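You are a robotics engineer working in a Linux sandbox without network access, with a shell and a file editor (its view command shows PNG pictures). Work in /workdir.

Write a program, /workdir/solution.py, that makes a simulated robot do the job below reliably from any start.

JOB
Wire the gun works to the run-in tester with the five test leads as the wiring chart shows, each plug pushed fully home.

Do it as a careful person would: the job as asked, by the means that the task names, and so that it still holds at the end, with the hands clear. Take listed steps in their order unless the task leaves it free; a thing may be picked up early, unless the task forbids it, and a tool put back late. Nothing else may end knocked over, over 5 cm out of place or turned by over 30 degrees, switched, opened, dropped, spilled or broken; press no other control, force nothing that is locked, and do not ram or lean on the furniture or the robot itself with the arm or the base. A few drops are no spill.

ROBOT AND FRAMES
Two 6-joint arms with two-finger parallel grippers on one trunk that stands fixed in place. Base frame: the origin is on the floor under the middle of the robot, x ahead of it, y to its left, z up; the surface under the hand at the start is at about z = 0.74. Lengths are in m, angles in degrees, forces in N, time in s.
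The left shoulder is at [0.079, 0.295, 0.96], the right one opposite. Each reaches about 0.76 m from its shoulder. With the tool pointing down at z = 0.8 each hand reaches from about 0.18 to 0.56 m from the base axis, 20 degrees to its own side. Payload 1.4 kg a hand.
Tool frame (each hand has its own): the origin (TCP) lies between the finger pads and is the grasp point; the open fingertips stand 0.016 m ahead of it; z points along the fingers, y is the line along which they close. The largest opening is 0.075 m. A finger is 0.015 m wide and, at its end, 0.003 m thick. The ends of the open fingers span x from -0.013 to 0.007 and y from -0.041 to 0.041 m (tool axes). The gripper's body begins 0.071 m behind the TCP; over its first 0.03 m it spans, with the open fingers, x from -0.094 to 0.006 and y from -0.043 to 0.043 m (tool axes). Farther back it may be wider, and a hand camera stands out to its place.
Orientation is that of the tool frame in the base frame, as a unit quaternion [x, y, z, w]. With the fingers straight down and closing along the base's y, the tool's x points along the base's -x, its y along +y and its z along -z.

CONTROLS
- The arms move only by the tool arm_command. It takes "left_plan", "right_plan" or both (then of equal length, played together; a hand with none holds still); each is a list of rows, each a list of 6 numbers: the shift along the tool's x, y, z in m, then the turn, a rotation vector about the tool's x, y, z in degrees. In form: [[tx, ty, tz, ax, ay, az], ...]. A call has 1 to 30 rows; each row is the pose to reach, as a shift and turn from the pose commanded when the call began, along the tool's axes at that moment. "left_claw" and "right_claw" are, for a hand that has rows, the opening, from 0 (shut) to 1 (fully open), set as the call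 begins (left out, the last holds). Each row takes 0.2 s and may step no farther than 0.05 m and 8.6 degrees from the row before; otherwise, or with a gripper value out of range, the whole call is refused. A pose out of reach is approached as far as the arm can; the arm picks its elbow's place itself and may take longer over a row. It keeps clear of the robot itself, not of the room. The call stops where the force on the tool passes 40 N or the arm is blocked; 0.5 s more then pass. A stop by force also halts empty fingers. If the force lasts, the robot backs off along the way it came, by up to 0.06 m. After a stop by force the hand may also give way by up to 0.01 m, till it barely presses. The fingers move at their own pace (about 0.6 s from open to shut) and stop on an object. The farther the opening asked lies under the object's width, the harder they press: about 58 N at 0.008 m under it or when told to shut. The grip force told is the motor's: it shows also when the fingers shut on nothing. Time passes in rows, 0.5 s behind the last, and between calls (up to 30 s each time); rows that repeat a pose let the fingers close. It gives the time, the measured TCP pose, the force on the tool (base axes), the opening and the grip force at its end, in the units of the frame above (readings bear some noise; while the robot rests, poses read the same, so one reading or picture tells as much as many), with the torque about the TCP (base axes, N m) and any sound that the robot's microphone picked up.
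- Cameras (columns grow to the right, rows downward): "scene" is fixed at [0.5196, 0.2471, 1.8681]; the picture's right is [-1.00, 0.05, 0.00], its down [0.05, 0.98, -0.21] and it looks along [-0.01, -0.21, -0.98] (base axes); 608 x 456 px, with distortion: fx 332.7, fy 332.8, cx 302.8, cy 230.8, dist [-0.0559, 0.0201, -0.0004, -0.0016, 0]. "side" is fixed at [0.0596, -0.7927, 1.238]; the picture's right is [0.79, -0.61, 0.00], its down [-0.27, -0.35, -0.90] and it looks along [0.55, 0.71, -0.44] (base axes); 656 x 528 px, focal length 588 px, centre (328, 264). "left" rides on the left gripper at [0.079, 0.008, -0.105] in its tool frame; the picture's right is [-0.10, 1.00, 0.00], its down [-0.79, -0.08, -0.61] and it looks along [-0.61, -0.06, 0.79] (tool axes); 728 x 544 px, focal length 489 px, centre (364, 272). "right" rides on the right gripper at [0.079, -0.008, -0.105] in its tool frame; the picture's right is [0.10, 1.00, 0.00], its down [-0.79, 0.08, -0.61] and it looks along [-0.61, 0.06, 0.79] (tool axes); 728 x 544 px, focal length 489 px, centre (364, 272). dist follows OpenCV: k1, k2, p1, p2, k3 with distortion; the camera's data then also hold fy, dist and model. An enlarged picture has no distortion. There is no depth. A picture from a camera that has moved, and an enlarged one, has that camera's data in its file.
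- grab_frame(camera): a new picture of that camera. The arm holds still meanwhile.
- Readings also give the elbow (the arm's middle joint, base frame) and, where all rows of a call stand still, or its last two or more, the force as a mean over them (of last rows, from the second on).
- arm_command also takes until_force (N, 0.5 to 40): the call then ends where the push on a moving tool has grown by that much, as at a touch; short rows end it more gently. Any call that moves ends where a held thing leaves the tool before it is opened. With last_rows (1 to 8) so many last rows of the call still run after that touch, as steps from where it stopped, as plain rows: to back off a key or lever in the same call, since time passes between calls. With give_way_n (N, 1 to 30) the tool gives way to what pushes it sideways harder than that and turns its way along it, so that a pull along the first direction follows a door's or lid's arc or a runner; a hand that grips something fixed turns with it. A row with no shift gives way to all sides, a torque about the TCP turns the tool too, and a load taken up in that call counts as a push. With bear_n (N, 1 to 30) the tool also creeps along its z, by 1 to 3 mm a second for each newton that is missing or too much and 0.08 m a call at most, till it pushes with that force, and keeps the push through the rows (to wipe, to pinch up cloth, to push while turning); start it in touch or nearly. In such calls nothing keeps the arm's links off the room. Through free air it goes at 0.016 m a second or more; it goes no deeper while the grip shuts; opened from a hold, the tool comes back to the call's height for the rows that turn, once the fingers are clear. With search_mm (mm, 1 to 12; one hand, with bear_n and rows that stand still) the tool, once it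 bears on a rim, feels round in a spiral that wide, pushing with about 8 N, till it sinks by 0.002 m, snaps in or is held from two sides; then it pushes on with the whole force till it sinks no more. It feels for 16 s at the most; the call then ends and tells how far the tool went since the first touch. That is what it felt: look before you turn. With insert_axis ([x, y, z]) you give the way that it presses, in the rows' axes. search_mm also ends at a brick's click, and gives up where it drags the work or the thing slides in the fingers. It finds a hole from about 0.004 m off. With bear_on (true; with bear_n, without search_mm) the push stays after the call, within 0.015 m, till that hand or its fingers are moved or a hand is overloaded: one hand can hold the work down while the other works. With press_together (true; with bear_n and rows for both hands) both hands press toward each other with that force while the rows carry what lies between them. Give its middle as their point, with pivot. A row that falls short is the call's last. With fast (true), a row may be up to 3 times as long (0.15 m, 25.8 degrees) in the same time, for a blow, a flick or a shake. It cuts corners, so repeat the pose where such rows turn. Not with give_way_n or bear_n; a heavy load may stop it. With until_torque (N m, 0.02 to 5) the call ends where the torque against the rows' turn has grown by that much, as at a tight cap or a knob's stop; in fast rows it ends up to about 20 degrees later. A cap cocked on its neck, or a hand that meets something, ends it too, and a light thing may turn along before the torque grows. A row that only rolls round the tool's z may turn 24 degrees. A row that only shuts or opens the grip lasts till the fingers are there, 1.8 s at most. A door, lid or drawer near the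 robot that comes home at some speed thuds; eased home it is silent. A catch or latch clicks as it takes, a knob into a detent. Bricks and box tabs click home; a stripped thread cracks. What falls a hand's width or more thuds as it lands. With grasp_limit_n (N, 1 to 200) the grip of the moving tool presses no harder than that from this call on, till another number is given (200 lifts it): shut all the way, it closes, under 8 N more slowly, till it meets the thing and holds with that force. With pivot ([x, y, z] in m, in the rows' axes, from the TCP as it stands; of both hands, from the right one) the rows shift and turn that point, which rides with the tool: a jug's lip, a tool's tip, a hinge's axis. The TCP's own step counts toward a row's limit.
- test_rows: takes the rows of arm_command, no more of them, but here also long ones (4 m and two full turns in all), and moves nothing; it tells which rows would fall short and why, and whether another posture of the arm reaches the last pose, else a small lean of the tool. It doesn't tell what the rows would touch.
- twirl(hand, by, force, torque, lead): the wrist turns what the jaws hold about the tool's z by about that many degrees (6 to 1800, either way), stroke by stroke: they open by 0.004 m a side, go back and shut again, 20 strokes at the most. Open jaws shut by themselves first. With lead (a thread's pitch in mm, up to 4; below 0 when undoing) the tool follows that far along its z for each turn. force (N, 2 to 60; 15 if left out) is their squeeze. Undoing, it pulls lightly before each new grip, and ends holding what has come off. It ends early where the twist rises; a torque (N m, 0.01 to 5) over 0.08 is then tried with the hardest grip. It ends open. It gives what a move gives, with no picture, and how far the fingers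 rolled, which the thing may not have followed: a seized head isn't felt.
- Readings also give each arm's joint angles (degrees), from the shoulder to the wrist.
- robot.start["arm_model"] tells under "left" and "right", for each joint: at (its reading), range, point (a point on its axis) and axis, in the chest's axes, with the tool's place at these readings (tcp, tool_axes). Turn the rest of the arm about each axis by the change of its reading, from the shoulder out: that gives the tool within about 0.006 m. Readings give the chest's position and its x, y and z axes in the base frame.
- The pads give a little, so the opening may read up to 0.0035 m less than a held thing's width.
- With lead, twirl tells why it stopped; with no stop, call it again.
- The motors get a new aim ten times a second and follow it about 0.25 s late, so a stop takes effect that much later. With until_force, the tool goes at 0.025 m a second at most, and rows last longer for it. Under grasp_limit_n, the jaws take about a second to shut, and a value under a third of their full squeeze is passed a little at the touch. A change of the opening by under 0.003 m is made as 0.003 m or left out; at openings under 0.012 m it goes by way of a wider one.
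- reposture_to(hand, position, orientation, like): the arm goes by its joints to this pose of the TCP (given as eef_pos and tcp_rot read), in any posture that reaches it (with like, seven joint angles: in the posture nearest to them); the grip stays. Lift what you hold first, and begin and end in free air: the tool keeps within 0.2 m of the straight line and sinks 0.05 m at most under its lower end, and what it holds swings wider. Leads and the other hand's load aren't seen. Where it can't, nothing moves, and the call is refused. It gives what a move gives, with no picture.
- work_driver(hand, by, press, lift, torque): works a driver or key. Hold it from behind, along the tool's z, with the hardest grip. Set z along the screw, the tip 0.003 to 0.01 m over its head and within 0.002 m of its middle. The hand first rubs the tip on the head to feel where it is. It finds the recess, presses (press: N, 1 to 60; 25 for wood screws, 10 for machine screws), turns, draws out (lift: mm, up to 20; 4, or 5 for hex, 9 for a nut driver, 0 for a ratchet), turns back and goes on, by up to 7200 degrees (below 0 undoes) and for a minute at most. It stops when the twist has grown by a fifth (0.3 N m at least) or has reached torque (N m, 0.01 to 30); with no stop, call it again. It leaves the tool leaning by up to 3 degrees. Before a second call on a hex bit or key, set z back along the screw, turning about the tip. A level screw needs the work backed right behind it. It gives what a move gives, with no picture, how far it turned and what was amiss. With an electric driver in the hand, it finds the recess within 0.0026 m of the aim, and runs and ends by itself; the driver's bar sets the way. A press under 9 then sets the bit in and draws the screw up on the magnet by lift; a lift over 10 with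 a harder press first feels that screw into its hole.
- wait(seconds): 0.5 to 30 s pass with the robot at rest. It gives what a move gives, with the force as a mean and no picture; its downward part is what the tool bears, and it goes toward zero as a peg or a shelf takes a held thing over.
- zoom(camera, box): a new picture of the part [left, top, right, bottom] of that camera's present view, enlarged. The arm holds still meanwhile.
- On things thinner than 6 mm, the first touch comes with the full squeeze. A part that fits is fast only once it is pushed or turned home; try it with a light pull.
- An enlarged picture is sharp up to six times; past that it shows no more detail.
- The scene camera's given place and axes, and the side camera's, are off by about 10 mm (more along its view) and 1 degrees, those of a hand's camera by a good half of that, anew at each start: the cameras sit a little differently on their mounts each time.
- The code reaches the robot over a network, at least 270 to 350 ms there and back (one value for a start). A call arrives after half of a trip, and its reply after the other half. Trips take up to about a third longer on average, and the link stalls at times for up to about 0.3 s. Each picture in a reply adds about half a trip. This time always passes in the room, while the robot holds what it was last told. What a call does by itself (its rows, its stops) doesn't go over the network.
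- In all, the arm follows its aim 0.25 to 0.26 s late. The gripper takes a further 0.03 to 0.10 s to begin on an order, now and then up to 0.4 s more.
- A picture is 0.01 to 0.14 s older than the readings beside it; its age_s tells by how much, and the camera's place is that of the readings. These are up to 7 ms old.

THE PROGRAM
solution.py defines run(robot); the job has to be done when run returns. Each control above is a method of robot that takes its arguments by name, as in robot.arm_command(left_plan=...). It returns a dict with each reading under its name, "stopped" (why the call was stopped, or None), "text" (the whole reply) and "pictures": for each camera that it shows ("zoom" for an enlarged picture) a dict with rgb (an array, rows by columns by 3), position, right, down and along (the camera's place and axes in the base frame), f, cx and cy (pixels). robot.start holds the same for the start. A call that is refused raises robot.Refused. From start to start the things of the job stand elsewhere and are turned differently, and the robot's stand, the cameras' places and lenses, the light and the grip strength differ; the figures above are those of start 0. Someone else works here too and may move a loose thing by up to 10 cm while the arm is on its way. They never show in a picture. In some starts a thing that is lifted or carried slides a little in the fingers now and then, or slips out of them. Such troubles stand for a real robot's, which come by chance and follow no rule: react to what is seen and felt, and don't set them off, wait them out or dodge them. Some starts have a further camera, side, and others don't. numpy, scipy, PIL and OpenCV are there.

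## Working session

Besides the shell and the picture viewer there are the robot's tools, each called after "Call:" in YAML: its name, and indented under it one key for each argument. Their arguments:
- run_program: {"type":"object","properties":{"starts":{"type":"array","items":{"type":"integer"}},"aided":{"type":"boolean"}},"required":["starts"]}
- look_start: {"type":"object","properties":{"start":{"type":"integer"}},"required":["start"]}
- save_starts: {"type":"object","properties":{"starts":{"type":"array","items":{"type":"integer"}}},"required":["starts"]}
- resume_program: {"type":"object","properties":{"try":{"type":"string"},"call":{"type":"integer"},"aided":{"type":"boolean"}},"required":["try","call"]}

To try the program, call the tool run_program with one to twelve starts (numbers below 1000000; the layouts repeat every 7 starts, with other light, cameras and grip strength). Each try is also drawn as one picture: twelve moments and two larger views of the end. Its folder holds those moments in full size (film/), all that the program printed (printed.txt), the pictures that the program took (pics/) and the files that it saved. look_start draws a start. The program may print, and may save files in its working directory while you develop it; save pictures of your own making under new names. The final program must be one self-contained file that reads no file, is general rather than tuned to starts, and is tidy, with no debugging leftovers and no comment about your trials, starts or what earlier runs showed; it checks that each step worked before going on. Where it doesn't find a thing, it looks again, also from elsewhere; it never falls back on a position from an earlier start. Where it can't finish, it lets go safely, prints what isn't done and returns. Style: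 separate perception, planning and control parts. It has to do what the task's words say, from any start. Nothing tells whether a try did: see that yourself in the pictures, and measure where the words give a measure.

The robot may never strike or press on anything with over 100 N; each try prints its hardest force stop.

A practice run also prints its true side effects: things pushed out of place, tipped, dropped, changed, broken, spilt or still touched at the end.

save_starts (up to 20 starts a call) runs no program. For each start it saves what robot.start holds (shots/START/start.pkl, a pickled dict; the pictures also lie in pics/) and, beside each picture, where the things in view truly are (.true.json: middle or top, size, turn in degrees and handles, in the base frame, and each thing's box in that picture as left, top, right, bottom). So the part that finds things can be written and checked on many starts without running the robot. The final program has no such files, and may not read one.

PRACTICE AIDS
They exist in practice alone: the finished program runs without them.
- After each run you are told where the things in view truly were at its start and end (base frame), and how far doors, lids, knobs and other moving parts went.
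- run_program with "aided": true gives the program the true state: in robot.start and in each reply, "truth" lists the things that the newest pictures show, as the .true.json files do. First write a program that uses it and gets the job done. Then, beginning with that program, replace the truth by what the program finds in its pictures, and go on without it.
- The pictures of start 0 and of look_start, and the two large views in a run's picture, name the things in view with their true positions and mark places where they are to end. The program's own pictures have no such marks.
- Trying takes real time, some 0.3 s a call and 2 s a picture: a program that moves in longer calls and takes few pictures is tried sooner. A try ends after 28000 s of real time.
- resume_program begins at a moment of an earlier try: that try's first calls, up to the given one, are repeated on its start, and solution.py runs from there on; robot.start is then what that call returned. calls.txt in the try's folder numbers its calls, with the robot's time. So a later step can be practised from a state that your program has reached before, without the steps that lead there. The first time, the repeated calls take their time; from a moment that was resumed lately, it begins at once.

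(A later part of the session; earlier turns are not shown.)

```bash
cd /workdir && cat src/b_panels.py src/d_calib.py
```

```text
# =============================================================================
# Perception: pictures
# =============================================================================


class View:
    """A colour-balanced picture with the pose of its camera."""

    def __init__(self, picture, camera, balance):
        self.rgb = picture["rgb"].astype(np.float32) * np.float32(balance)
        self.focal = picture["f"]
        self.centre = np.array([picture["cx"], picture["cy"]])
        self.camera = camera
        self.hidden = np.zeros(self.rgb.shape[:2], np.uint8)

    @cached_property
    def hsv(self):
        return cv2.cvtColor(cv2.GaussianBlur(self.rgb, (0, 0), 0.8) / 255, cv2.COLOR_RGB2HSV)

    @cached_property
    def tones(self):
        """The picture smoothed, on a scale that gives dark and bright edges a like weight."""
        return cv2.GaussianBlur(np.sqrt(self.rgb), (0, 0), max(0.7, self.focal / 1300))

    def hide(self, points, frame):
        """Marks the part of the picture that a convex body covers."""
        ahead = apply(inverse(self.camera) @ frame, points)[:, 2] > 0.015
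        if ahead.sum() > 2:
            paint_hull(self.hidden, self.project(points[ahead], frame))

    def scale(self, point):
        """Pixels per metre at a point."""
        return self.focal / np.linalg.norm(point - self.camera[:3, 3])

    def project(self, points, frame=np.eye(4)):
        """Pixels of points that are given in a frame."""
        local = apply(inverse(self.camera) @ frame, points)
        return self.centre + self.focal * local[..., :2] / np.maximum(local[..., 2:], 1e-3)

    def ray(self, pixels):
        flat = (np.asarray(pixels, float) - self.centre) / self.focal
        return np.concatenate([flat, np.ones_like(flat[..., :1])], -1) @ self.camera[:3, :3].T

    def on_level(self, pixels, height):
        """Where the pixels' rays come down to a height; far away where they do not."""
        rays = self.ray(pixels)
        return self.camera[:3, 3] + rays * (height - self.camera[2, 3]) / np.minimum(rays[..., 2:], -1e-3)


def sample(image, pixels):
    """Interpolated values at a grid of pixels, NaN outside the picture."""
    where = np.clip(pixels - 0.5, -10, 10000).astype(np.float32)
    return cv2.remap(image, where[..., 0], where[..., 1], cv2.INTER_LINEAR,
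                     borderMode=cv2.BORDER_CONSTANT, borderValue=(np.nan,) * 3)


def paint_hull(image, pixels):
    corners = np.rint((np.clip(pixels, -30000, 30000) - 0.5) * 16).astype(np.int32)
    cv2.fillConvexPoly(image, cv2.convexHull(corners), 1, shift=4)


def colour_balance(rgb):
    """Channel gains that make the bench top grey."""
    pixels = rgb[::4, ::4].reshape(-1, 3).astype(float)
    pixels = pixels[(pixels.min(1) > 60) & (pixels.max(1) < 235)]
    pixels = pixels[np.ptp(pixels, axis=1) < 0.25 * pixels.max(1)]
    return 1.0 / np.median(pixels / pixels.mean(1, keepdims=True), axis=0)


def strongest_rise(profiles, steps):
    """Where each profile rises most steeply, favouring its middle; NaN where it does not."""
    slope = ndimage.gaussian_filter1d(np.nan_to_num(np.gradient(profiles, axis=1)), 1.0, axis=1,
                                      mode="nearest")
    before, here, after = slope[:, :-2], slope[:, 1:-1], slope[:, 2:]
    peaks = np.where((here > before) & (here >= after), here, 0.0)
    best = np.argmax(peaks * np.exp(-0.5 * (steps[1:-1] / steps[-1]) ** 2), axis=1)
    before, here, after, peak = (a[np.arange(len(best)), best] for a in (before, here, after, peaks))
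    fraction = 0.5 * (before - after) / np.minimum(before - 2 * here + after, -1e-9)
    return np.where(peak > 0, steps[best + 1] + fraction * (steps[1] - steps[0]), np.nan)


def find_fingertips(view):
    """Pixels of the two open fingers' far corners, the picture's left one first."""
    grey = cv2.GaussianBlur(view.rgb.max(2), (0, 0), 0.8)
    bench = np.median(grey[: len(grey) // 3])
    dark = cv2.morphologyEx((grey < 0.62 * bench).astype(np.uint8), cv2.MORPH_OPEN, np.ones((3, 3)))
    tips = []
    for columns in (slice(0, int(view.centre[0])), slice(int(view.centre[0]), None)):
        _, parts, stats, _ = cv2.connectedComponentsWithStats(dark[:, columns])
        if len(stats) < 2:
            return None
        rows, cols = np.nonzero(parts == 1 + np.argmax(stats[1:, cv2.CC_STAT_AREA]))
        top = rows < rows.min() + 4
        tips.append([cols[top].mean() + columns.start + 0.5, rows.min() + 0.5])
    return np.array(tips)


# =============================================================================
# Perception: the two socket panels
# A panel's frame: origin at its middle socket, x into it, y to the left, z up.
# =============================================================================

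NOMINAL_BENCH_Z = 0.74
SOCKET_PITCH = 0.044
SOCKET_HEIGHT = 0.036
RING_INNER, RING_OUTER = 0.00621, 0.00943
LABEL_HALF_WIDTH, LABEL_HALF_HEIGHT, LABEL_RISE = 0.02009, 0.00563, 0.0199
PANEL_TOP = 0.03418
TOP_LABEL_HALF_WIDTH, TOP_LABEL_FRONT, TOP_LABEL_BACK = 0.02057, 0.00504, 0.02024
SOCKET_OFFSETS = SOCKET_PITCH * np.arange(2, -3, -1)
PAINT_BLUENESS = {"tester": 0.42, "gun works": -0.85}


def panel_edges():
    """Points on the printed edges: place, way to the paint, face normal, and ring or label."""
    edges = []
    for y in SOCKET_OFFSETS:
        for angle in np.arange(16) * np.pi / 8:
            way = np.cos(angle) * Y + np.sin(angle) * Z
            edges += [(y * Y + RING_OUTER * way, way, -X, True),
                      (y * Y + RING_INNER * way, -way, -X, True)]
        top_middle = (TOP_LABEL_FRONT + TOP_LABEL_BACK) / 2 * X + PANEL_TOP * Z
        labels = [(LABEL_RISE * Z, LABEL_HALF_WIDTH, LABEL_HALF_HEIGHT, Z, -X),
                  (top_middle, TOP_LABEL_HALF_WIDTH, (TOP_LABEL_BACK - TOP_LABEL_FRONT) / 2, X, Z)]
        for middle, half_width, half_height, up, normal in labels:
            middle = middle + y * Y
            for side in (-1, 1):
                edges += [(middle + t * half_width * Y + side * half_height * up, side * up, normal, False)
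                          for t in np.linspace(-0.87, 0.87, 9)]
                edges += [(middle + side * half_width * Y + t * half_height * up, side * Y, normal, False)
                          for t in (-0.6, 0.0, 0.6)]
    return [np.array(column) for column in zip(*edges)]


PANEL_EDGES = panel_edges()


def paint_map(view, kind):
    """About 1 where the picture has that panel's paint, 0 where it is grey."""
    rgb = cv2.GaussianBlur(view.rgb, (0, 0), 0.7)
    blueness = (rgb[..., 2] - rgb[..., 0]) / (rgb.mean(2) + 15)
    return np.clip(blueness / PAINT_BLUENESS[kind], -0.2, 1.3)


def ring_response(paint, size):
    """How much each place in a paint map of millimetre cells looks like a socket of so many times its size."""
    radius = np.hypot(*np.mgrid[-16:17, -16:17]) * 0.001 / size
    printed = ((radius > RING_INNER) & (radius < RING_OUTER)) | (radius < 0.0028)
    painted = ~printed & (radius < 0.0125)
    contrast = cv2.filter2D(paint, -1, np.float32(painted / painted.sum() - printed / printed.sum()))
    return contrast * (cv2.filter2D(np.float32(paint > 0.4), -1, np.float32(painted / painted.sum())) > 0.8)


def search_panel(view, kind, guess, span=0.1):
    """A rough pose from the row of rings, looked for within a span to either side of a guess."""
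    y, z = np.meshgrid(np.arange(span + 0.13, -span - 0.13, -0.001), np.arange(0.07, -0.07, -0.001))
    grid = np.stack([0 * y, y, z], -1)
    paint = np.nan_to_num(sample(paint_map(view, kind), view.project(grid, guess)))
    response = np.max([ring_response(paint, size) for size in (0.78, 0.88, 1.0, 1.13, 1.28)], axis=0)
    near = np.clip(ndimage.maximum_filter(response, 9), 0, 0.35)
    best = (0.0, None)
    for pitch, slope in product(SOCKET_PITCH * 1000 * np.arange(0.72, 1.4, 0.03), np.arange(-0.21, 0.22, 0.03)):
        steps = np.rint(np.outer(np.arange(-2, 3), [pitch * slope, pitch])).astype(int)
        total = sum(np.roll(near, -step, (0, 1)) for step in steps) * (np.abs(y) <= span)
        if total.max() > best[0]:
            best = (total.max(), np.unravel_index(total.argmax(), total.shape) + steps)
    model, seen = [], []
    for offset, (row, column) in zip(SOCKET_OFFSETS, best[1] if best[0] else []):
        window = np.s_[max(row - 6, 0):row + 7, max(column - 6, 0):column + 7]
        if response[window].size and response[window].max() > 0.15:
            model.append(offset * Y)
            seen.append(grid[window].reshape(-1, 3)[response[window].argmax()])
    if len(model) < len(SOCKET_OFFSETS) - 1:
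        return None
    pixels = view.project(seen, guess)

    def residuals(change):
        return np.r_[(view.project(model, guess @ small_pose(change)) - pixels).ravel(), change[3:] / 0.04]

    return guess @ small_pose(least_squares(residuals, np.zeros(6), x_scale=0.01).x)


def fit_panel(view, kind, guess, shift_doubt=0.02, turn_doubt=0.1):
    """The pose that lays rings and labels on the picture, and how many edge points agree."""
    points, ways, normals, on_ring = PANEL_EDGES
    paint = paint_map(view, kind)
    smooth = cv2.GaussianBlur(view.rgb, (0, 0), 0.7)
    brightest, grey = smooth.max(2), smooth.mean(2)
    facing = (unit(apply(inverse(guess), view.camera[:3, 3]) - points) * normals).sum(1) > 0.25
    pixel = 0.5 * view.focal / 490
    doubt = np.repeat([shift_doubt, turn_doubt], 3)
    change = np.zeros(6)
    for reach in (0.003, 0.002, 0.0012, 0.001):
        panel = guess @ small_pose(change)
        steps = np.linspace(-reach, reach, 25)
        lines = view.project(points[:, None] + steps[:, None] * ways[:, None], panel)
        if reach > 0.0015:
            profiles = sample(paint, lines)
        else:
            profiles = np.where(on_ring[:, None], sample(brightest, lines), -sample(grey, lines))
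        found = points + np.nan_to_num(rise := strongest_rise(profiles, steps))[:, None] * ways
        sides = view.project(found[:, None] + np.array([[-0.001], [0.0013]]) * ways[:, None], panel)
        (inside, outside), (light_inside, light_outside) = sample(paint, sides).T, sample(grey, sides).T
        good = facing & np.isfinite(rise) & (outside > 0.35) & (outside - inside > 0.15)
        good &= on_ring | (light_inside > 1.15 * light_outside)
        if good.sum() < 15:
            return guess, 0
        pixels = view.project(found[good], panel)
        along = view.project((found + 0.001 * np.cross(normals, ways))[good], panel) - pixels
        across = unit(along[:, ::-1] * [-1, 1])

        def misses(values):
            seen = view.project(points[good], guess @ small_pose(values))
            return ((seen - pixels) * across).sum(1) / pixel

        change = robust_fit(misses, change, doubt, 3.0 if reach > 0.0015 else 1.0)
    return guess @ small_pose(change), int((np.abs(misses(change)) < 1.5).sum())


def bare_ends(view, kind, panel):
    """How many of a panel's two outer sockets would lie where the view shows no paint."""
    circle = 0.012 * np.array([[0, np.cos(angle), np.sin(angle)] for angle in np.arange(12) * np.pi / 6])
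    points = SOCKET_OFFSETS[[0, -1], None, None] * Y + circle
    return ((sample(paint_map(view, kind), view.project(points, panel)) < 0.3).mean(1) > 0.4).sum()


def sight_panel(view, kind, guess):
    """The panel's pose where it shows clearly near a guess, else None.

    The sockets look alike, so the pose has to fit clearly better than those a socket to either side.
    """
    rough = search_panel(view, kind, guess)
    if rough is None:
        return None
    rough, _ = fit_panel(view, kind, rough)
    fits = [fit_panel(view, kind, rough @ pose(step * SOCKET_PITCH * Y)) for step in (-1, 0, 1)]
    scores = [agreeing - 60 * bare_ends(view, kind, panel) for panel, agreeing in fits]
    panel, agreeing = fits[np.argmax(scores)]
    return panel if agreeing > 230 and max(scores) > np.median(scores) + 40 else None


def locate_panel(view, kind):
    """The panel's pose without a guess, from the foot of a large patch of its paint."""
    paint = cv2.morphologyEx(np.uint8(paint_map(view, kind) > 0.55), cv2.MORPH_OPEN, np.ones((7, 7)))
    _, parts, stats, _ = cv2.connectedComponentsWithStats(paint)
    for part in 1 + np.argsort(-stats[1:, cv2.CC_STAT_AREA])[:3]:
        ground = view.on_level(np.argwhere(parts == part)[:, ::-1], NOMINAL_BENCH_Z)
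        foot = ground[ground[:, 0] < np.percentile(ground[:, 0], 2) + 0.025]
        guess = pose([foot[:, 0].min(), np.median(foot[:, 1]), NOMINAL_BENCH_Z + SOCKET_HEIGHT])
        panel = sight_panel(view, kind, guess) if np.linalg.norm(guess[:2, 3]) < 0.9 else None
        if panel is not None:
            return panel
    return None


def robust_fit(misses, values, doubt, tolerance, rounds=4):
    """Gauss-Newton steps that discount outliers and keep each value within its doubt of zero."""
    for _ in range(rounds):
        now = misses(values)
        slopes = np.array([misses(values + 1e-3 * d * e) - now
                           for d, e in zip(doubt, np.eye(len(values)))]).T / 1e-3
        weights = 1.0 / (1.0 + (now / tolerance) ** 2)
        normal = slopes.T @ (weights[:, None] * slopes) + np.eye(len(values))
        values = values - doubt * np.linalg.solve(normal, slopes.T @ (weights * now) + values / doubt)
    return values


# =============================================================================
# Perception: where the hands and their cameras truly are
# =============================================================================

HANDS = ("left", "right")
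FULL_OPENING = 0.075
JOINT_STIFFNESS = np.array([80.0, 75.0, 65.0, 10.5, 10.0, 9.0])         # N m per radian
FINGERTIP = np.array([0.0065, 0.0015, 0.014])       # its far corner, with the fingers shut


def reported_camera(picture):
    axes = np.c_[picture["right"], picture["down"], picture["along"]]
    return pose(picture["position"], Rotation.from_matrix(axes).as_matrix())


class HandModel:
    """The difference between an arm's readings and the truth: joint offsets, sag, camera mount."""

    SAG = np.radians([0.035, 0.035, 0.09, 0.5, 0.4, 0.2])       # per N m of load
    PLAY = np.radians([0.1, 0.0, 0.0, 0.15, 0.12, 0.05])
    DOUBT = np.r_[np.radians([0.4, 0.4, 0.4, 1.2, 1.2, 1.2]),
                  np.radians([0.001, 0.02, 0.04, 0.25, 0.25, 0.2]),
                  0.006, 0.006, 0.008, np.radians([0.6, 0.6, 0.6])]

    def __init__(self, kinematics, nominal_mount):
        self.kinematics = kinematics
        self.nominal_mount = nominal_mount
        self.values = np.zeros(len(self.DOUBT))

    @property
    def mount(self):
        return self.nominal_mount @ small_pose(self.values[12:])

    def correction(self, joints, swing=0.0):
        """Takes a read pose to the true one, given the way that the first joint last turned."""
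        tool, axes, points = self.kinematics.chain(joints)
        weights = [((points[1] + points[2]) / 2, 13, 2), ((points[2] + points[3]) / 2, 10, 3),
                   (points[3], 4, 3), (points[4], 4, 4), (apply(tool, [-0.035, 0, -0.11]), 8, 6)]
        torque = np.zeros(6)
        for centre, newtons, carriers in weights:
            lever = (centre - points)[:carriers]
            torque[:carriers] += newtons * (axes[:carriers, 1] * lever[:, 0] - axes[:carriers, 0] * lever[:, 1])
        slack = np.r_[-swing, np.tanh(torque[1:] / 0.1)]
        change = self.values[:6] + (self.SAG + self.values[6:12]) * torque + self.PLAY * slack
        return self.kinematics.chain(joints + np.degrees(change))[0] @ inverse(tool)

    def camera(self, shot):
        """The true pose of the camera for a shot."""
        read = reported_camera(shot.picture)
        return self.correction(shot.joints, shot.swing) @ read @ small_pose(self.values[12:])


class Shot:
    """A hand camera's picture with the arm's state at that time."""

    def __init__(self, arm, picture):
        self.picture, self.hand, self.gap = picture, arm.hand, arm.gap
        self.joints, self.swing = arm.joints, arm.swing


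def calibrate(models, panels, sightings, fingertips):
    """Adjusts both hand models and both panels' poses to all that the cameras saw of them."""
    kinds, size = list(panels), len(HandModel.DOUBT)
    doubt = np.r_[np.tile(HandModel.DOUBT, 2), np.tile([0.05, 0.05, 0.05, 0.2], len(kinds))]
    upright = {kind: level(panel) for kind, panel in panels.items()}

    def adopt(values):
        for i, hand in enumerate(HANDS):
            models[hand].values = values[i * size:(i + 1) * size]
        for kind, (x, y, z, yaw) in zip(kinds, values[2 * size:].reshape(-1, 4)):
            panels[kind] = upright[kind] @ small_pose([x, y, z, 0, 0, yaw])

    def misses(values):
        adopt(values)
        result = [pose_error(models[shot.hand].camera(shot) @ seen, panels[kind])
                  / np.repeat([0.0005, np.radians(0.17)], 3) for shot, kind, seen in sightings]
        for shot, pixels in fingertips:
            corners = (FINGERTIP + shot.gap / 2 * Y) * [[1, -1, 1], [1, 1, 1]]
            view = View(dict(shot.picture, rgb=np.zeros(3)), models[shot.hand].mount, 1.0)
            result.append((view.project(corners) - pixels).ravel() / 1.0)
        return np.concatenate(result)

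    values = np.r_[models["left"].values, models["right"].values, np.zeros(4 * len(kinds))]
    for tolerance in (30.0, 5.0, 2.0):
        values = robust_fit(misses, values, doubt, tolerance, rounds=2)
    adopt(values)
```

```bash
cd /workdir && cat src/j_skills.py
```

```text
# =============================================================================
# Control: handling a plug
# =============================================================================

FLAT_GAPS = (0.0105, 0.0145)        # the fingers' opening on a plug's sides
EDGE_GAPS = (0.0105, 0.0190)        # and on one that lies rolled onto an edge
FIRST_PUSH = 8.0
PUSHES = (15.0, 18.0, 21.0, HARDEST_PUSH)
SNAG_FORCES = (14.0, 22.0)          # the second is for postures where friction alone passes the first
MOST_TUGS = 5
MOST_TIP = 18.0
PIN_TIP = pose(PIN_LENGTH * X)
AIM_OFFSETS = ((0, 0), (0, 0), (0, 0.0015), (0.0015, 0), (-0.0015, 0), (0, -0.0015))


def note(*words):
    pass


def sight_plug(arm, bench, colour, plug):
    """The lying plug's pose from a new look, which shows whether it is still there."""
    middle = apply(plug, PLUG_MIDDLE)
    places = bench.places(PLUG_RADIUS)
    row, column = np.rint((middle[:2] - PLACES[0, 0]) / CELL).astype(int)
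    nearby = places[max(row - 35, 0):row + 36, max(column - 35, 0):column + 36]
    fits = [(match + 0.04 * (seen[:3, 0] @ plug[:3, 0] - 1), seen)
            for match, seen in find_plugs(bench.screen(arm.look()), colour, nearby, (0, 11, 22))]
    for _, seen in distinct_plugs(fits, 0.5):
        if np.linalg.norm(apply(seen, PLUG_MIDDLE) - middle) < 0.025:
            return seen
    raise Setback(f"the {colour} plug is no longer where it was")


def zoom_on_plug(arm, colour, guesses, doubt, least_agreeing=0.22):
    """A plug's pose, close to one of the guesses, from an enlarged picture."""
    camera = View(arm.frame, arm.pose @ arm.model.mount, 1.0)
    extent = np.ptp(camera.project(PLUG_BODY, guesses[0]), axis=0).max()
    view = arm.look(apply(guesses[0], PLUG_MIDDLE), max(1.35 * extent + 70, 170))
    evidence = plug_evidence(view, colour)
    seen, agreeing = max((fit_plug([view], colour, guess, doubt) for guess in guesses),
                         key=lambda fit: fit[1] + plug_match(view, evidence, fit[0]))
    note("zoom", round(agreeing, 2), pose_error(inverse(guesses[0]) @ seen, np.eye(4)))
    if agreeing < least_agreeing:
        raise Setback(f"the {colour} plug cannot be made out")
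    return seen


def locate_socket(arm, bench, colour, kind):
    """A socket's pose as the hand's camera sees it now; None where its panel cannot be made out."""
    known, view, fits = bench.panels[kind], arm.look(), []
    for y, z in product((0.0, -0.004, 0.004), repeat=2):
        fits.append(fit_panel(view, kind, known @ pose([0, y, z]), 0.004, 0.02))
        if fits[-1][1] > 110:
            break
    panel, agreeing = max(fits, key=lambda fit: fit[1])
    note("panel", agreeing, pose_error(panel, known))
    return panel @ inverse(known) @ bench.socket(colour, kind) if agreeing > 45 else None


def measure_gap(arm, bench, colour, kind):
    """How far a plug stands out from its socket; None where the camera sees no plug there."""
    socket = locate_socket(arm, bench, colour, kind)
    if socket is None:
        socket = bench.socket(colour, kind)
    return plug_gap(arm.look(apply(socket, PLUG_MIDDLE), 200), colour, socket)


class Handling:
    """One hand's work on one plug.

    While the plug is held, `hold` is its pose in the tool's frame, leaving out its `roll` about the pin.
    """

    def __init__(self, arm, bench, colour):
        self.arm, self.bench, self.colour = arm, bench, colour
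        self.hold = self.origin = None
        self.roll, self.carried = 0.0, False

    @property
    def plug(self):
        return self.arm.pose @ self.hold

    def tool(self, plug):
        """The tool's pose that has the held plug at this pose."""
        return plug @ inverse(self.hold)

    def holds_plug(self):
        least, most = EDGE_GAPS if abs(self.roll) > 15 else FLAT_GAPS
        return least < self.arm.gap < most

    def check_hold(self):
        if not self.holds_plug():
            raise Setback(f"the {self.colour} plug is not properly between the fingers")

    def take(self, plug, grip):
        """Comes down on a lying plug, looking again on the way, and shuts the fingers on it."""
        arm = self.arm
        arm.travel(shifted(grip.on(plug), HOVER * Z), opening=0.05)
        plug = sight_plug(arm, self.bench, self.colour, plug)
        if not can_take(self.bench, arm, plug, grip, 0.002):
            raise Setback(f"the {self.colour} plug has moved out of reach")
        arm.move(shifted(grip.on(plug), 0.025 * Z), opening=GRASP_OPENING)
        guesses = [rolled(pitched(level(plug), pitch), roll)
                   for pitch in {0, round(pitch_of(plug[:, 0]))} for roll in (0, 22, -22, 45)]
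        plug = zoom_on_plug(arm, self.colour, guesses, (0.004, 0.004, 0.002, 0.15, 0.03, 0.05))
        arm.steer(shifted(grip.on(plug), 0.007 * Z))
        arm.settle(grip.on(plug), 0.0022)
        if grip is PLUGGING_GRIP:
            plug = zoom_on_plug(arm, self.colour, [plug], (0.002, 0.002, 0.001, 0.1, 0.02, 0.03))
            arm.settle(grip.on(plug), 0.0028)
        self.origin = level(plug)
        self.grasp(plug, grip)

    def pinch(self, stretch, grip):
        """Comes down on a stretch of the lead and shuts the fingers on it, their tips on the bench."""
        arm = self.arm
        arm.travel(shifted(stretch @ grip.tool, HOVER * Z), opening=0.05)
        self.bench.forget()
        self.bench.absorb(arm.look())
        points = PLACES[self.bench.lead(self.colour)]
        seen = lead_stretch(points, apply(stretch, PLUG_MIDDLE)[:2], self.bench.height) if len(points) else None
        if seen is None:
            raise Setback(f"the {self.colour} lead is no longer where it was")
        stretch = shifted(stretch, apply(seen, PLUG_MIDDLE) - apply(stretch, PLUG_MIDDLE))
        arm.move(shifted(stretch @ grip.tool, 0.02 * Z), opening=0.022)
        arm.steer(shifted(stretch @ grip.tool, 0.007 * Z))
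        arm.settle(shifted(stretch @ grip.tool, -0.002 * Z), 0.003, 2)
        arm.set_fingers(0.0)
        self.hold, self.origin = inverse(grip.tool), stretch

    def grasp(self, plug, grip):
        """Shuts the fingers, which centre the plug and, unless they meet its edges, square it."""
        self.arm.set_fingers(0.0)
        off = pose_error(inverse(self.arm.pose @ inverse(grip.tool)) @ plug, np.eye(4))
        note("grasp", off)
        self.hold = inverse(grip.tool) @ small_pose(off * [1, 0, 1, 0, grip is PLUGGING_GRIP, 0])
        self.roll = np.degrees(off[3])
        self.check_hold()

    def drag(self, poses):
        """Lifts the plug a little and draws it through these poses, unless its lead gets caught.

        The joints' friction also stops the hand at times, but then it gets on at the next go.
        """
        arm = self.arm
        arm.move(shifted(arm.pose, DRAG_RISE * Z))
        tools, stalls = [self.tool(held) for held in poses], 0
        for _ in range(MOST_TUGS):
            start = arm.pose
            with suppress(Setback):
                return arm.move(*tools, speed=0.2, until_force=SNAG_FORCES[stalls])
            stalls = stalls + 1 if np.linalg.norm(pose_error(arm.pose, start)[:3]) < 0.025 else 0
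            if stalls == len(SNAG_FORCES):
                break
            tools = tools[leg_of([start, *tools], arm.pose):]
        raise Setback(f"the {self.colour} lead would not follow")

    def put_down(self):
        """Lays the plug on the bench below and leaves it there."""
        lying = level(self.plug)
        lying[2, 3] = self.origin[2, 3] + 0.001
        self.arm.move(self.tool(shifted(lying, 0.015 * Z)))
        self.arm.steer(self.tool(lying))
        self.arm.settle(self.tool(lying), 0.003, 1)
        self.let_go(HOVER * Z)
        return lying

    def let_go(self, way):
        self.hold = None
        self.arm.set_fingers(GRASP_OPENING)
        self.arm.move(shifted(self.arm.pose, way))

    def plug_in(self, kind):
        """Carries the plug round to its socket, guides the pin in and pushes it home."""
        arm = self.arm
        self.measure_hold()
        home, _ = plugging_pose(arm, self.bench.socket(self.colour, kind), inverse(self.hold))
        self.carried = True
        arm.travel(self.tool(shifted(home @ pose(-0.06 * X), 0.012 * Z)))
        self.check_hold()
        arm.move(self.tool(shifted(home @ pose(-0.036 * X), 0.006 * Z)))
        home = self.measure_home(kind, home)
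        for offset in AIM_OFFSETS:
            self.approach(home, 0.015)
            self.check_hold()
            home = self.measure_home(kind, home)
            self.measure_hold((0, -24, 24, -38, 38))
            if self.enter(kind, shifted(home, [0, *offset])):
                self.bench.seated.add((self.colour, kind))
                return self.press_home(home)
        raise Setback(f"the {self.colour} plug would not go into the {kind}")

    def measure_hold(self, tips=(0,), least_agreeing=0.2):
        """Looks how the plug sits in the fingers, where it may have tipped by these angles."""
        rolls, roll_doubt = ((0.0,), 0.01) if self.arm.gap < FLAT_GAPS[1] else ((self.roll, 25, 45, -25), 0.1)
        guesses = [rolled(pitched(self.plug, tip, PLUGGING_GRIP.tool[:3, 3]), roll) for tip in tips for roll in rolls]
        doubt = (0.001, 0.0005, 0.001, roll_doubt, 0.02, 0.01)
        seen = zoom_on_plug(self.arm, self.colour, guesses, doubt, least_agreeing)
        if seen[:3, 0] @ self.plug[:3, 0] < np.cos(np.radians(MOST_TIP)):
            raise Setback(f"the {self.colour} plug has tipped in the fingers")
        self.roll = np.degrees(pose_error(inverse(self.plug) @ seen, np.eye(4))[3])
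        self.hold = inverse(self.arm.pose) @ rolled(seen, -self.roll)

    def measure_home(self, kind, home):
        """The plug's place in its socket, corrected by what the hand's camera sees now."""
        socket = locate_socket(self.arm, self.bench, self.colour, kind)
        return home if socket is None else pose(socket[:3, 3], home[:3, :3])

    def tip_error(self, home):
        """Where the pin's tip is from the socket's mouth, and how it is turned."""
        return pose_error(self.plug @ PIN_TIP, home)

    def approach(self, home, distance):
        """Steps to this distance from the socket; gives how far aside the tip then is.

        The tip keeps to the camera's line of sight, along which a wrong distance does no harm.
        """
        axis, sight = home[:3, 0], home[:3, 3] - (self.arm.pose @ self.arm.model.mount)[:3, 3]
        sight /= sight @ axis
        self.arm.steer(self.tool(shifted(home, -distance * (sight if distance > 0 else axis)) @ inverse(PIN_TIP)))
        error = self.tip_error(home)[:3]
        note("tip", self.tip_error(home))
        return np.linalg.norm(error - (error @ axis) * sight)

    def enter(self, kind, home):
        """Puts the pin into its socket and tries it with a light push; True where it went in.

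        The joints stick in very short steps, so a poor approach is begun again, not corrected.
        """
        arm, axis = self.arm, home[:3, 0]
        for runs_left in (3, 2, 1, 0):
            self.approach(home, 0.009)
            if self.approach(home, 0.003) < 0.0013 or not runs_left:
                break
            self.approach(home, 0.022)
            self.approach(home, 0.015)
        self.approach(home, -0.003)
        arm.sounds = ""
        self.press(home, FIRST_PUSH, 0.008)
        if "snap" in arm.sounds:
            return True
        self.check_hold()
        self.measure_hold(least_agreeing=0.0)       # so close up, the panel tints the plug's edges
        error = self.tip_error(self.measure_home(kind, home))
        note("entered", error)
        if error[:3] @ axis > 0.003:
            return True
        arm.move(shifted(arm.pose, -0.022 * axis))
        return False

    def press(self, home, force, advance=0.0):
        self.arm.press(apply(self.hold, PIN_LENGTH / 2 * X), home[:3, 0], force, advance)
        note("pressed", force, self.arm.sounds, self.tip_error(home))

    def press_home(self, home):
        """Pushes firmly, then harder until the plug has snapped in, and lets go; tells whether it has."""
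        self.origin = None
        self.press(home, PUSHES[0], 0.003)
        for force in PUSHES[1:]:
            if "snap" not in self.arm.sounds:
                self.press(home, force)
        self.let_go(0.05 * Z - 0.025 * home[:3, 0])
        return "snap" in self.arm.sounds

    def take_in_socket(self, kind, gap):
        """Takes hold of a plug that sits in its socket with this gap; gives its pose when home."""
        arm = self.arm
        home, _ = plugging_pose(arm, self.bench.socket(self.colour, kind))
        arm.travel(shifted(home @ pose(-(gap + 0.02) * X) @ PLUGGING_GRIP.tool, 0.035 * Z), opening=GRASP_OPENING)
        home = self.measure_home(kind, home)
        plug = home @ pose(-gap * X)
        arm.steer(shifted(plug @ PLUGGING_GRIP.tool, 0.012 * Z - 0.008 * X))
        arm.settle(plug @ PLUGGING_GRIP.tool, 0.002)
        self.grasp(rolled(plug, 45), PLUGGING_GRIP)
        arm.sounds = ""
        return home

    def unplug(self, kind, poses):
        """Pulls a plug straight out of its socket, draws it off through two poses and lowers it through the rest."""
        home = self.take_in_socket(kind, 0.0)
        for _ in range(6):
            self.press(home, 0.0, -0.012)
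            if self.tip_error(home)[:3] @ home[:3, 0] < 0.0:
                break
        else:
            raise Setback(f"the {self.colour} plug would not come out of the {kind}")
        self.bench.seated.discard((self.colour, kind))
        self.origin, self.carried = level(home @ pose(-0.12 * X)), True
        self.origin[2, 3] = self.bench.height + PLUG_RADIUS + 0.002
        self.arm.steer(self.tool(self.plug @ pose(-0.02 * X)))
        self.drag(poses[:2])
        self.arm.move(*map(self.tool, poses[2:]), speed=0.06)
        self.put_down()

    def give_up(self):
        """Lays down what is still held: where it was taken from, if it has been lifted to the fixtures."""
        arm = self.arm
        lost = self.hold is None or self.origin is None or self.carried and arm.gap < FLAT_GAPS[0]
        rise = 0.0 if lost else self.plug[2, 3] - self.origin[2, 3]
        with suppress(Setback):
            if rise > 0.008:
                if self.carried:
                    arm.steer(self.tool(self.plug @ pose(-0.03 * X)))       # held back if the pin has caught
                if self.carried or rise > 2 * DRAG_RISE:
                    arm.travel(self.tool(shifted(self.origin, DRAG_RISE * Z)))
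                return self.put_down()
        self.let_go(0.04 * Z - (0.02 * X if self.carried or self.origin is None else 0.0))
```

```bash
cd /workdir && cat src/k_job.py src/e_bench.py
```

```text
# =============================================================================
# Control: the job
# =============================================================================

MOST_STEPS = 9              # for one plug at a go
MOST_FREEINGS = 3
MOST_ROUNDS = 6
HOME_GAP = 0.001
PINCH_GAP = 0.0014          # what a lead behind a plug leaves at the least
SOCKET_VIEWS = ((0, 15), (25, 25), (-25, 25))       # heading from the arm's bearing, tilt


class Job:
    def __init__(self, arms, bench):
        self.arms, self.bench = arms, bench
        self.active = None
        self.tried, self.pinches = [], []

    def use(self, arm):
        """Parks the other arm, so that this one has the bench to itself."""
        if self.active not in (None, arm):
            park(self.active)
        self.active = arm
        return arm

    def look_round(self, poses=SCAN_POSES):
        """Scans, one by one, the halves of the bench that have not been seen since something moved."""
        for arm in sorted(self.arms.values(), key=lambda arm: arm is not self.active):
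            if (arm.hand, poses) not in self.bench.scanned:
                scan(self.use(arm), self.bench, poses)
                yield

    def glance(self, plug):
        """Looks at a plug that the active hand has just laid down."""
        arm, middle = self.active, apply(plug, PLUG_MIDDLE)
        bearing = arm.kinematics.bearing(middle)
        for heading, distance in product((np.clip(bearing, -30, 30), bearing), (0.28, 0.24)):
            target = arm.viewpoint(middle, tool_rotation(heading, 0), distance, 170)
            if arm.kinematics.reaches(target):
                arm.travel(target, opening=FULL_OPENING)
                self.bench.absorb(arm.look())
                return

    @contextmanager
    def handling(self, arm, colour):
        """A piece of work on a lead, which leaves things tidy where it goes wrong."""
        handling = Handling(self.use(arm), self.bench, colour)
        try:
            yield handling
        except Setback as setback:
            print(f"Trying again, as {setback}.")
            self.bench.forget()
            handling.give_up()

    def is_new(self, step, place, most=2):
        """Whether this kind of step is still worth a try at this place."""
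        return sum(kind == step and np.linalg.norm(place[:2, 3] - at[:2, 3]) < 0.014 for kind, at in self.tried) < most

    def plug_in(self, colour, arm, plug, kind):
        self.tried.append(("plug in", plug))
        gap = None
        with self.handling(arm, colour) as handling:
            handling.take(plug, PLUGGING_GRIP)
            self.bench.forget()
            if handling.plug_in(kind):
                gap = measure_gap(arm, self.bench, colour, kind)
        if handling.carried and (gap is None or gap > HOME_GAP):
            self.make_sure(colour, kind)

    def drag(self, colour, arm, plug, grip, poses):
        self.tried.append(("drag", plug))
        with self.handling(arm, colour) as handling:
            handling.take(plug, grip)
            self.bench.forget()
            handling.drag(poses)
            handling.check_hold()
            self.glance(handling.put_down())

    def pull(self, colour, arm, stretch, grip, poses):
        self.tried.append(("pull", stretch))
        with self.handling(arm, colour) as handling:
            handling.pinch(stretch, grip)
            self.bench.forget()
            handling.drag(poses)
            handling.put_down()

    def inspect(self, colour, kind):
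        """How far a plug stands out from its socket; None where no view shows it there."""
        arm = self.use(next(arm for hand, arm in self.arms.items() if OWN_PANEL[hand] == kind))
        middle = apply(self.bench.socket(colour, kind), PLUG_MIDDLE)
        for heading, tilt in SOCKET_VIEWS:
            rotation = tool_rotation(np.clip(arm.kinematics.bearing(middle), -30, 30) + heading, tilt)
            target = arm.viewpoint(middle, rotation, 0.22, 150)
            if arm.kinematics.reaches(target):
                arm.travel(target, opening=FULL_OPENING)
                gap = measure_gap(arm, self.bench, colour, kind)
                if gap is not None:
                    return gap
        return None

    def make_sure(self, colour, kind):
        """Looks whether a plug is fully home, and pushes it again if it stands out."""
        for pushes_left in (2, 1, 0):
            gap = self.inspect(colour, kind)
            if gap is None:
                self.bench.seated.discard((colour, kind))
                self.bench.forget()
                return False
            self.bench.seated.add((colour, kind))
            if gap < HOME_GAP or not pushes_left:
                return gap < HOME_GAP
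            if pushes_left == 1 and gap > PINCH_GAP and self.free_pinched_lead(colour, kind):
                return False
            with self.handling(able_arms(self.arms.values(), self.bench.socket(colour, kind))[0], colour) as handling:
                handling.press_home(handling.take_in_socket(kind, gap))

    def free_pinched_lead(self, colour, kind):
        """Takes out a plug that has a lead caught behind it, and moves that lead; tells whether it has."""
        if self.pinches.count((colour, kind)) == MOST_FREEINGS:
            return False
        self.pinches.append((colour, kind))
        bench = self.bench
        bench.forget()
        bench.absorb(self.active.look())
        caught = bench.lead_under(colour, kind) or colour
        print(f"Taking the {colour} plug out of the {kind}, as the {caught} lead seems to be caught behind it.")
        self.unplug(colour, kind)
        if (caught, kind) in bench.seated:
            self.unplug(caught, kind)
        elif not bench.anchors(caught):
            self.disentangle(caught)
        return True

    def advance(self, colour, kind):
        """Takes the next step toward a socket, looking round as far as it takes to find one."""
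        bench = self.bench
        for _ in chain([None], self.look_round(), self.look_round(SEARCH_POSES)):
            plugs = [plug for _, plug in bench.loose_plugs(colour)]
            urgent = urgent_plugs(bench, plugs, bench.socket(colour, kind))
            if self.bring(colour, kind, urgent) or (bench.scanned or not urgent) and self.bring(colour, kind, plugs):
                return
            if len(bench.scanned) > 1 and (plugs or bench.hangs_over(colour)):
                break
        if not plugs and bench.hangs_over(colour):
            raise Unfinished(f"the {colour} lead hangs over the bench's edge")
        if not self.pull_on(colour, [*plugs, None]):
            raise Unfinished(f"no plug of the {colour} lead can be taken")

    def bring(self, colour, kind, plugs):
        """Plugs in one of these plugs, or else drags one to where it can be; tells whether either was tried."""
        bench, arms = self.bench, list(self.arms.values())
        socket = bench.socket(colour, kind)
        takers = able_arms(arms, socket) if plugs else []
        if plan := plan_plugging(bench, colour, [plug for plug in plugs if self.is_new("plug in", plug)], takers):
            self.plug_in(colour, *plan, kind)
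        elif plan := plan_drag(bench, colour, [plug for plug in plugs if self.is_new("drag", plug) and bench.scanned],
                               arms, takers, socket[:3, 3]):
            self.drag(colour, *plan)
        return plan is not None

    def pull_on(self, colour, plugs):
        """Draws the first of these plugs that allows it into the open by its lead; tells whether one did."""
        for plug in plugs:
            stretches = [place for place in self.bench.free_stretches(colour, plug) if self.is_new("pull", place[0], 1)]
            if plan := plan_pull(self.bench, colour, plug, stretches, self.arms.values()):
                self.pull(colour, *plan)
                return True
        return False

    def disentangle(self, colour):
        """Frees a loose lead that lies over a fixture or has a plug that cannot be taken."""
        bench, arms = self.bench, list(self.arms.values())
        for _ in range(MOST_FREEINGS):
            list(self.look_round())
            plugs = [plug for _, plug in bench.loose_plugs(colour)]
            stuck = stuck_plugs(bench, colour, plugs, arms)
            draped = any(bench.runs_onto_fixture(colour, plug) for plug in plugs)
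            if len(plugs) == 2 and not stuck and not draped:
                return
            if draped or not self.pull_on(colour, stuck):
                free = [plug for plug in plugs if not any(plug is other for other in stuck)]
                plan = plan_drawing_out(bench, colour, free, arms)
                if plan is None:
                    return
                self.drag(colour, *plan)

    def unplug(self, colour, kind):
        """Takes a plug out of its socket again and lays it on the bench."""
        list(self.look_round())
        if plan := plan_unplugging(self.bench, colour, kind, self.arms.values()):
            with self.handling(plan[0], colour) as handling:
                self.bench.forget()
                handling.unplug(kind, plan[1])

    def connect(self, colour):
        """Plugs in both ends of a lead."""
        if not self.bench.anchors(colour):
            self.disentangle(colour)
        while self.bench.open_ends(colour):
            kind = first_end(self.bench, colour)
            for _ in range(MOST_STEPS):
                self.advance(colour, kind)
                if (colour, kind) in self.bench.seated:
                    break
            else:
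                raise Unfinished(f"the {colour} lead would not go into the {kind}")

    def connect_all(self):
        """Gives each lead with an open end one go."""
        bench = self.bench
        waiting = [colour for colour in bench.wiring if bench.open_ends(colour)]
        while waiting:
            begun = [colour for colour in waiting if bench.anchors(colour)]
            if not begun:
                list(self.look_round())
            colour = choose_lead(bench, begun or waiting)
            waiting.remove(colour)
            try:
                self.connect(colour)
            except Unfinished as reason:
                print(f"Left for later, as {reason}.")
                for kind in bench.panels:           # or the next leads would bury it
                    if (colour, kind) in bench.seated:
                        self.unplug(colour, kind)

    def wire(self):
        """Works and checks in rounds; gives the (colour, panel) of the plugs that are not home."""
        bench = self.bench
        undone = ends = [(colour, kind) for kind in bench.panels for colour in
                         sorted(bench.wiring, key=lambda colour: bench.wiring[colour][kind])]
        for _ in range(MOST_ROUNDS):
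            self.tried.clear()
            try:
                self.connect_all()
                undone = [end for end in ends if not (end in bench.seated and self.make_sure(*end))]
            except Setback as setback:
                print(f"Beginning anew, as {setback}.")
                bench.forget()
                with suppress(Setback):
                    self.active.withdraw()
            if not undone:
                break
        return undone


def run(robot):
    arms = {hand: Arm(robot, hand) for hand in HANDS}
    try:
        panels, labels = survey(arms)
        job = Job(arms, Bench(panels, read_chart(arms, panels, labels)))
        for colour, kind in job.wire():
            print(f"Not done: the {colour} lead is not plugged fully home in the {kind}.")
    except (Setback, Unfinished, robot.Refused) as reason:
        print(f"Not done: the wiring was broken off, as {reason}.")
    for arm in arms.values():
        with suppress(Setback, robot.Refused):
            arm.withdraw()
            park(arm)

# =============================================================================
# Perception: the bench and what is on it
# =============================================================================

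CELL = 0.002
PLACES = np.stack(np.meshgrid(np.arange(0.14, 0.8, CELL), np.arange(-0.72, 0.72, CELL), indexing="ij"), -1)
UNSEEN, BARE, OTHER = -3, -2, -1        # a cell holds one of these, or the number of a lead
PANEL_BOXES = {"tester": [((0.0, -0.119, -SOCKET_HEIGHT), (0.100, 0.119, 0.035))],
               "gun works": [((0.0, -0.119, -SOCKET_HEIGHT), (0.030, 0.119, 0.035)),
                             ((0.03, -0.119, -SOCKET_HEIGHT), (0.120, 0.119, 0.050))]}
CHART_BOX = ((0.15, -0.27, -SOCKET_HEIGHT), (0.36, 0.27, 0.31))         # from between the panels
ROBOT_BOX = ((-0.3, -0.36, 0.0), (0.132, 0.36, 1.0))
EDGE_STRIP = 0.024          # how far in from an edge the floor may seem to reach
STRAND_STEP = 0.005
SEATED_PLUG_BOX = ((-0.05, -0.008, -0.008), (0.0, 0.008, 0.008))


class Bench:
    """The fixtures, the plugs that are home, and what the latest views show of the loose leads."""

    def __init__(self, panels, wiring):
        self.panels, self.wiring = panels, wiring
        self.height = np.mean([panel[2, 3] for panel in panels.values()]) - SOCKET_HEIGHT
        self.seated = set()
        self.top, self.floor = np.zeros((2, *PLACES.shape[:2]), np.uint8)
        self.forget()

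    def forget(self):
        """Drops the views, once a lead may have moved."""
        self.cells = np.full(PLACES.shape[:2], UNSEEN)
        self.views, self.found, self.scanned = [], {}, set()

    def socket(self, colour, kind):
        return self.panels[kind] @ pose(SOCKET_OFFSETS[self.wiring[colour][kind]] * Y)

    def open_ends(self, colour):
        return [kind for kind in self.panels if (colour, kind) not in self.seated]

    def anchors(self, colour, besides=None):
        """Where the lead comes out of its seated plugs, on the map."""
        return [apply(self.socket(colour, kind), -0.05 * X)[:2] for kind in self.panels
                if kind != besides and (colour, kind) in self.seated]

    def obstacles(self):
        """Boxes, as (frame, low, high), round all that stands fast on the bench."""
        between = pose(np.mean([panel[:3, 3] for panel in self.panels.values()], axis=0),
                       self.panels["tester"][:3, :3])
        return ([(panel, *box) for kind, panel in self.panels.items() for box in PANEL_BOXES[kind]]
                + [(self.socket(*end), *SEATED_PLUG_BOX) for end in self.seated] + [(between, *CHART_BOX)])

    def clearance(self, points):
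        """How far points lie from the fixtures and from the robot's body."""
        return np.min([box_distance(points, *box) for box in [*self.obstacles(), (np.eye(4), *ROBOT_BOX)]], axis=0)

    def places(self, rise):
        return np.dstack([PLACES, np.full(PLACES.shape[:2], self.height + rise)])

    def screen(self, view):
        """Hides the fixtures in a view, so that their paint is not taken for a lead."""
        for frame, low, high in self.obstacles():
            view.hide(lattice(box_corners(np.subtract(low, 0.002), np.add(high, 0.002)), (8, 8, 8)), frame)
        return view

    def absorb(self, view):
        """Enters a view in the map."""
        self.views.append(self.screen(view))
        _, saturation, value = view.hsv.transpose(2, 0, 1)
        shown = np.where((saturation < 0.2) & (value > 0.17), BARE, OTHER)
        for number, colour in enumerate(LEAD_COLOURS):
            shown[lead_mask(view, colour)] = number
        shown[view.hidden > 0] = UNSEEN
        places = self.places(0.002)
        pixels = np.float32(np.clip(view.project(places) - 0.5, -10, 10000))
        cells = cv2.remap(np.int16(shown), pixels[..., 0], pixels[..., 1], cv2.INTER_NEAREST,
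                          borderMode=cv2.BORDER_CONSTANT, borderValue=UNSEEN)
        seen = (cells != UNSEEN) & (unit(view.camera[:3, 3] - places)[..., 2] > 0.5)
        self.cells[seen] = cells[seen]

    def outline_top(self):
        """Widens the bench top to take in all large bare patches, less the strips of floor at its edges."""
        plain = cv2.morphologyEx(np.uint8(self.cells == BARE), cv2.MORPH_OPEN, np.ones((15, 15)))
        _, parts, stats, _ = cv2.connectedComponentsWithStats(plain)
        wide = (parts > 0) & (stats[parts, cv2.CC_STAT_AREA] * CELL ** 2 > 0.008)
        wide &= cv2.blur(np.float32(wide), (121, 1), borderType=cv2.BORDER_CONSTANT) > 0.45
        if wide.any():
            cv2.fillConvexPoly(self.top, cv2.convexHull(cv2.findNonZero(wide | self.top)), 1)
        covered = np.uint8((self.cells > BARE) & (self.room_to_edge() < 0.04))
        for strip in (np.ones((5, 41)), np.ones((41, 5))):
            self.floor |= cv2.morphologyEx(covered, cv2.MORPH_OPEN, strip, borderValue=0)
        self.floor[wide] = 0
        self.top[self.floor > 0] = 0

    @staticmethod
    def at(chart, points):
        """A map's values at points."""
        index = np.rint((np.asarray(points)[..., :2] - PLACES[0, 0]) / CELL).astype(int)
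        return chart[tuple(np.moveaxis(np.clip(index, 0, np.array(chart.shape) - 1), -1, 0))]

    def room_to_edge(self):
        return CELL * cv2.distanceTransform(np.pad(self.top, 1), cv2.DIST_L2, 5)[1:-1, 1:-1]

    def front_edge(self):
        """The x at which the bench top ends toward the robot."""
        return PLACES[self.top.mean(1) > 0.3, 0, 0].min(initial=PLACES[-1, 0, 0])

    def hangs_over(self, colour):
        """Whether a lead runs out over the front edge."""
        return (PLACES[self.lead(colour), 0] < self.front_edge() + 0.016).sum() > 2

    def lead(self, colour):
        """The cells that a lead lies on, without the strips of floor that show along the edges."""
        to_edge = self.room_to_edge()
        coloured = (self.cells == list(LEAD_COLOURS).index(colour)) & (to_edge > 0.008)
        _, parts = cv2.connectedComponents(cv2.dilate(np.uint8(coloured), np.ones((5, 5))))
        return coloured & np.isin(parts, parts[coloured & (to_edge > EDGE_STRIP)])

    def leads(self, besides=None):
        return np.any([self.lead(colour) for colour in LEAD_COLOURS if colour != besides], axis=0)

    def room_to_leads(self, besides=None):
        """Each cell's distance from the leads and from what is unknown."""
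        taken = cv2.medianBlur(np.uint8(self.cells == UNSEEN), 5) | self.leads(besides) | (self.top == 0)
        return CELL * cv2.distanceTransform(np.uint8(taken == 0), cv2.DIST_L2, 5)

    def loose_plugs(self, colour, least_match=0.55):
        """The lead's plugs that the views show lying on the bench, as (match, pose), best first."""
        for number, view in enumerate(self.views):
            if (number, colour) not in self.found:
                self.found[number, colour] = find_plugs(view, colour, self.places(PLUG_RADIUS))
        on_bench = (self.room_to_edge() > EDGE_STRIP) | self.lead(colour)
        plugs = [fit for number in range(len(self.views)) for fit in self.found[number, colour]
                 if self.at(on_bench, apply(fit[1], PLUG_MIDDLE))]
        return distinct_plugs(plugs, least_match)[:len(self.open_ends(colour))]

    def crowding(self, colour, plug):
        """The share of the fingers' room beside a plug that other leads and its twin take up."""
        beside = apply(plug, lattice(box_corners((-0.03, -0.017, 0), (-0.004, 0.017, 0)), (14, 18, 1)))
        taken = self.at(self.leads(colour), beside)
        for _, twin in self.loose_plugs(colour):
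            if twin is not plug:
                taken |= box_distance(beside, twin, (-BODY_LENGTH, 0, -0.01), (0, 0, 0.01)) < PLUG_RADIUS
        return taken.mean()

    def lead_under(self, colour, kind):
        """The other lead that passes close under a lead's socket, if any does."""
        near = np.linalg.norm(PLACES - self.socket(colour, kind)[:2, 3], axis=-1) < 0.045
        cells = {other: (self.lead(other) & near).sum() for other in LEAD_COLOURS if other != colour}
        return max(cells, key=cells.get) if max(cells.values()) > 8 else None

    def way_along(self, colour, start):
        """For each cell of a lead, the least length of lead that can lie between it and a point."""
        own = self.lead(colour)
        straight = np.linalg.norm(PLACES - start, axis=-1)
        band = cv2.dilate(np.uint8(own), np.ones((7, 7)))
        reached = np.uint8(own & (straight < straight[own].min() + CELL))
        way = np.zeros(own.shape)
        for step in range(round(LEAD_LENGTH / CELL)):
            kernel = cv2.getStructuringElement(cv2.MORPH_CROSS if step % 2 else cv2.MORPH_RECT, (3, 3))
            grown = cv2.dilate(reached, kernel) & band
            way[grown > reached] = straight[own].min() + step * CELL
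            reached = grown
        return np.maximum(way, straight)

    def strand(self, colour, plug):
        """Points along the lead from a loose plug's tail on, as far as it can be followed."""
        near = cv2.GaussianBlur(np.float32(self.lead(colour)), (0, 0), 1.0)
        heading, bends = yaw_of(-plug[:, 0]), np.arange(-30, 31, 5)
        points = list(apply(plug, np.outer(np.arange(-0.04 + STRAND_STEP, -0.041, -STRAND_STEP), X))[:, :2])
        while len(points) * STRAND_STEP < LEAD_LENGTH / 2:
            ways = np.array([yawed(heading + bend)[:2, 0] for bend in bends])
            cover = self.at(near, points[-1] + np.arange(0.002, 0.024, 0.002)[:, None, None] * ways).mean(0)
            best = np.argmax(cover - 0.002 * np.abs(bends))
            if cover[best] < 0.08:
                break
            points.append(points[-1] + STRAND_STEP * ways[best])
            heading += bends[best]
        return np.array(points)

    def runs_onto_fixture(self, colour, plug):
        """Whether the lead, followed from a plug, passes out of sight at one of the fixtures."""
        points = self.strand(colour, plug)
        beyond = np.r_[points[-1] + 0.03 * unit(points[-1] - points[-2]), self.height + SOCKET_HEIGHT]
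        return len(points) * STRAND_STEP < 0.15 and any(box_distance(beyond, panel, *box) < 0.022
                                                        for kind, panel in self.panels.items()
                                                        for box in PANEL_BOXES[kind])

    def free_stretches(self, colour, plug):
        """Places where the fingers can pinch a lead, as poses like a plug's.

        Each comes with the length of lead from there to the loose end, the shortest first.
        """
        own = self.lead(colour)
        if own.sum() < 30:
            return []
        beyond = np.full(own.shape, LEAD_LENGTH / 2)
        free = own & (self.room_to_leads(colour) > 0.014)
        if plug is not None:
            beyond = self.way_along(colour, apply(plug, PLUG_MIDDLE)[:2]) + 0.02
        for anchor in self.anchors(colour):
            beyond = np.maximum(LEAD_LENGTH - 0.05 - self.way_along(colour, anchor), 0.05)
        for anchor in chain(*map(self.anchors, self.wiring)):
            free &= np.linalg.norm(PLACES - anchor, axis=-1) > 0.065
        for _, other in self.loose_plugs(colour):
            free &= np.linalg.norm(PLACES - apply(other, PLUG_MIDDLE)[:2], axis=-1) > 0.035
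            for number, point in enumerate([] if plug is None else self.strand(colour, other)):
                length = 0.035 + number * STRAND_STEP
                here = np.linalg.norm(PLACES - point, axis=-1) < 0.006
                beyond[here] = length if other is plug else LEAD_LENGTH - length
        free &= beyond < 0.36
        stretches = []
        for point, length in sorted(zip(PLACES[free], beyond[free]), key=lambda place: place[1]):
            stretch = lead_stretch(PLACES[own], point, self.height)
            if stretch is not None and all(np.linalg.norm(stretch[:3, 3] - other[:3, 3]) > 0.015
                                           for other, _ in stretches):
                stretches.append((stretch, length))
        return stretches
```

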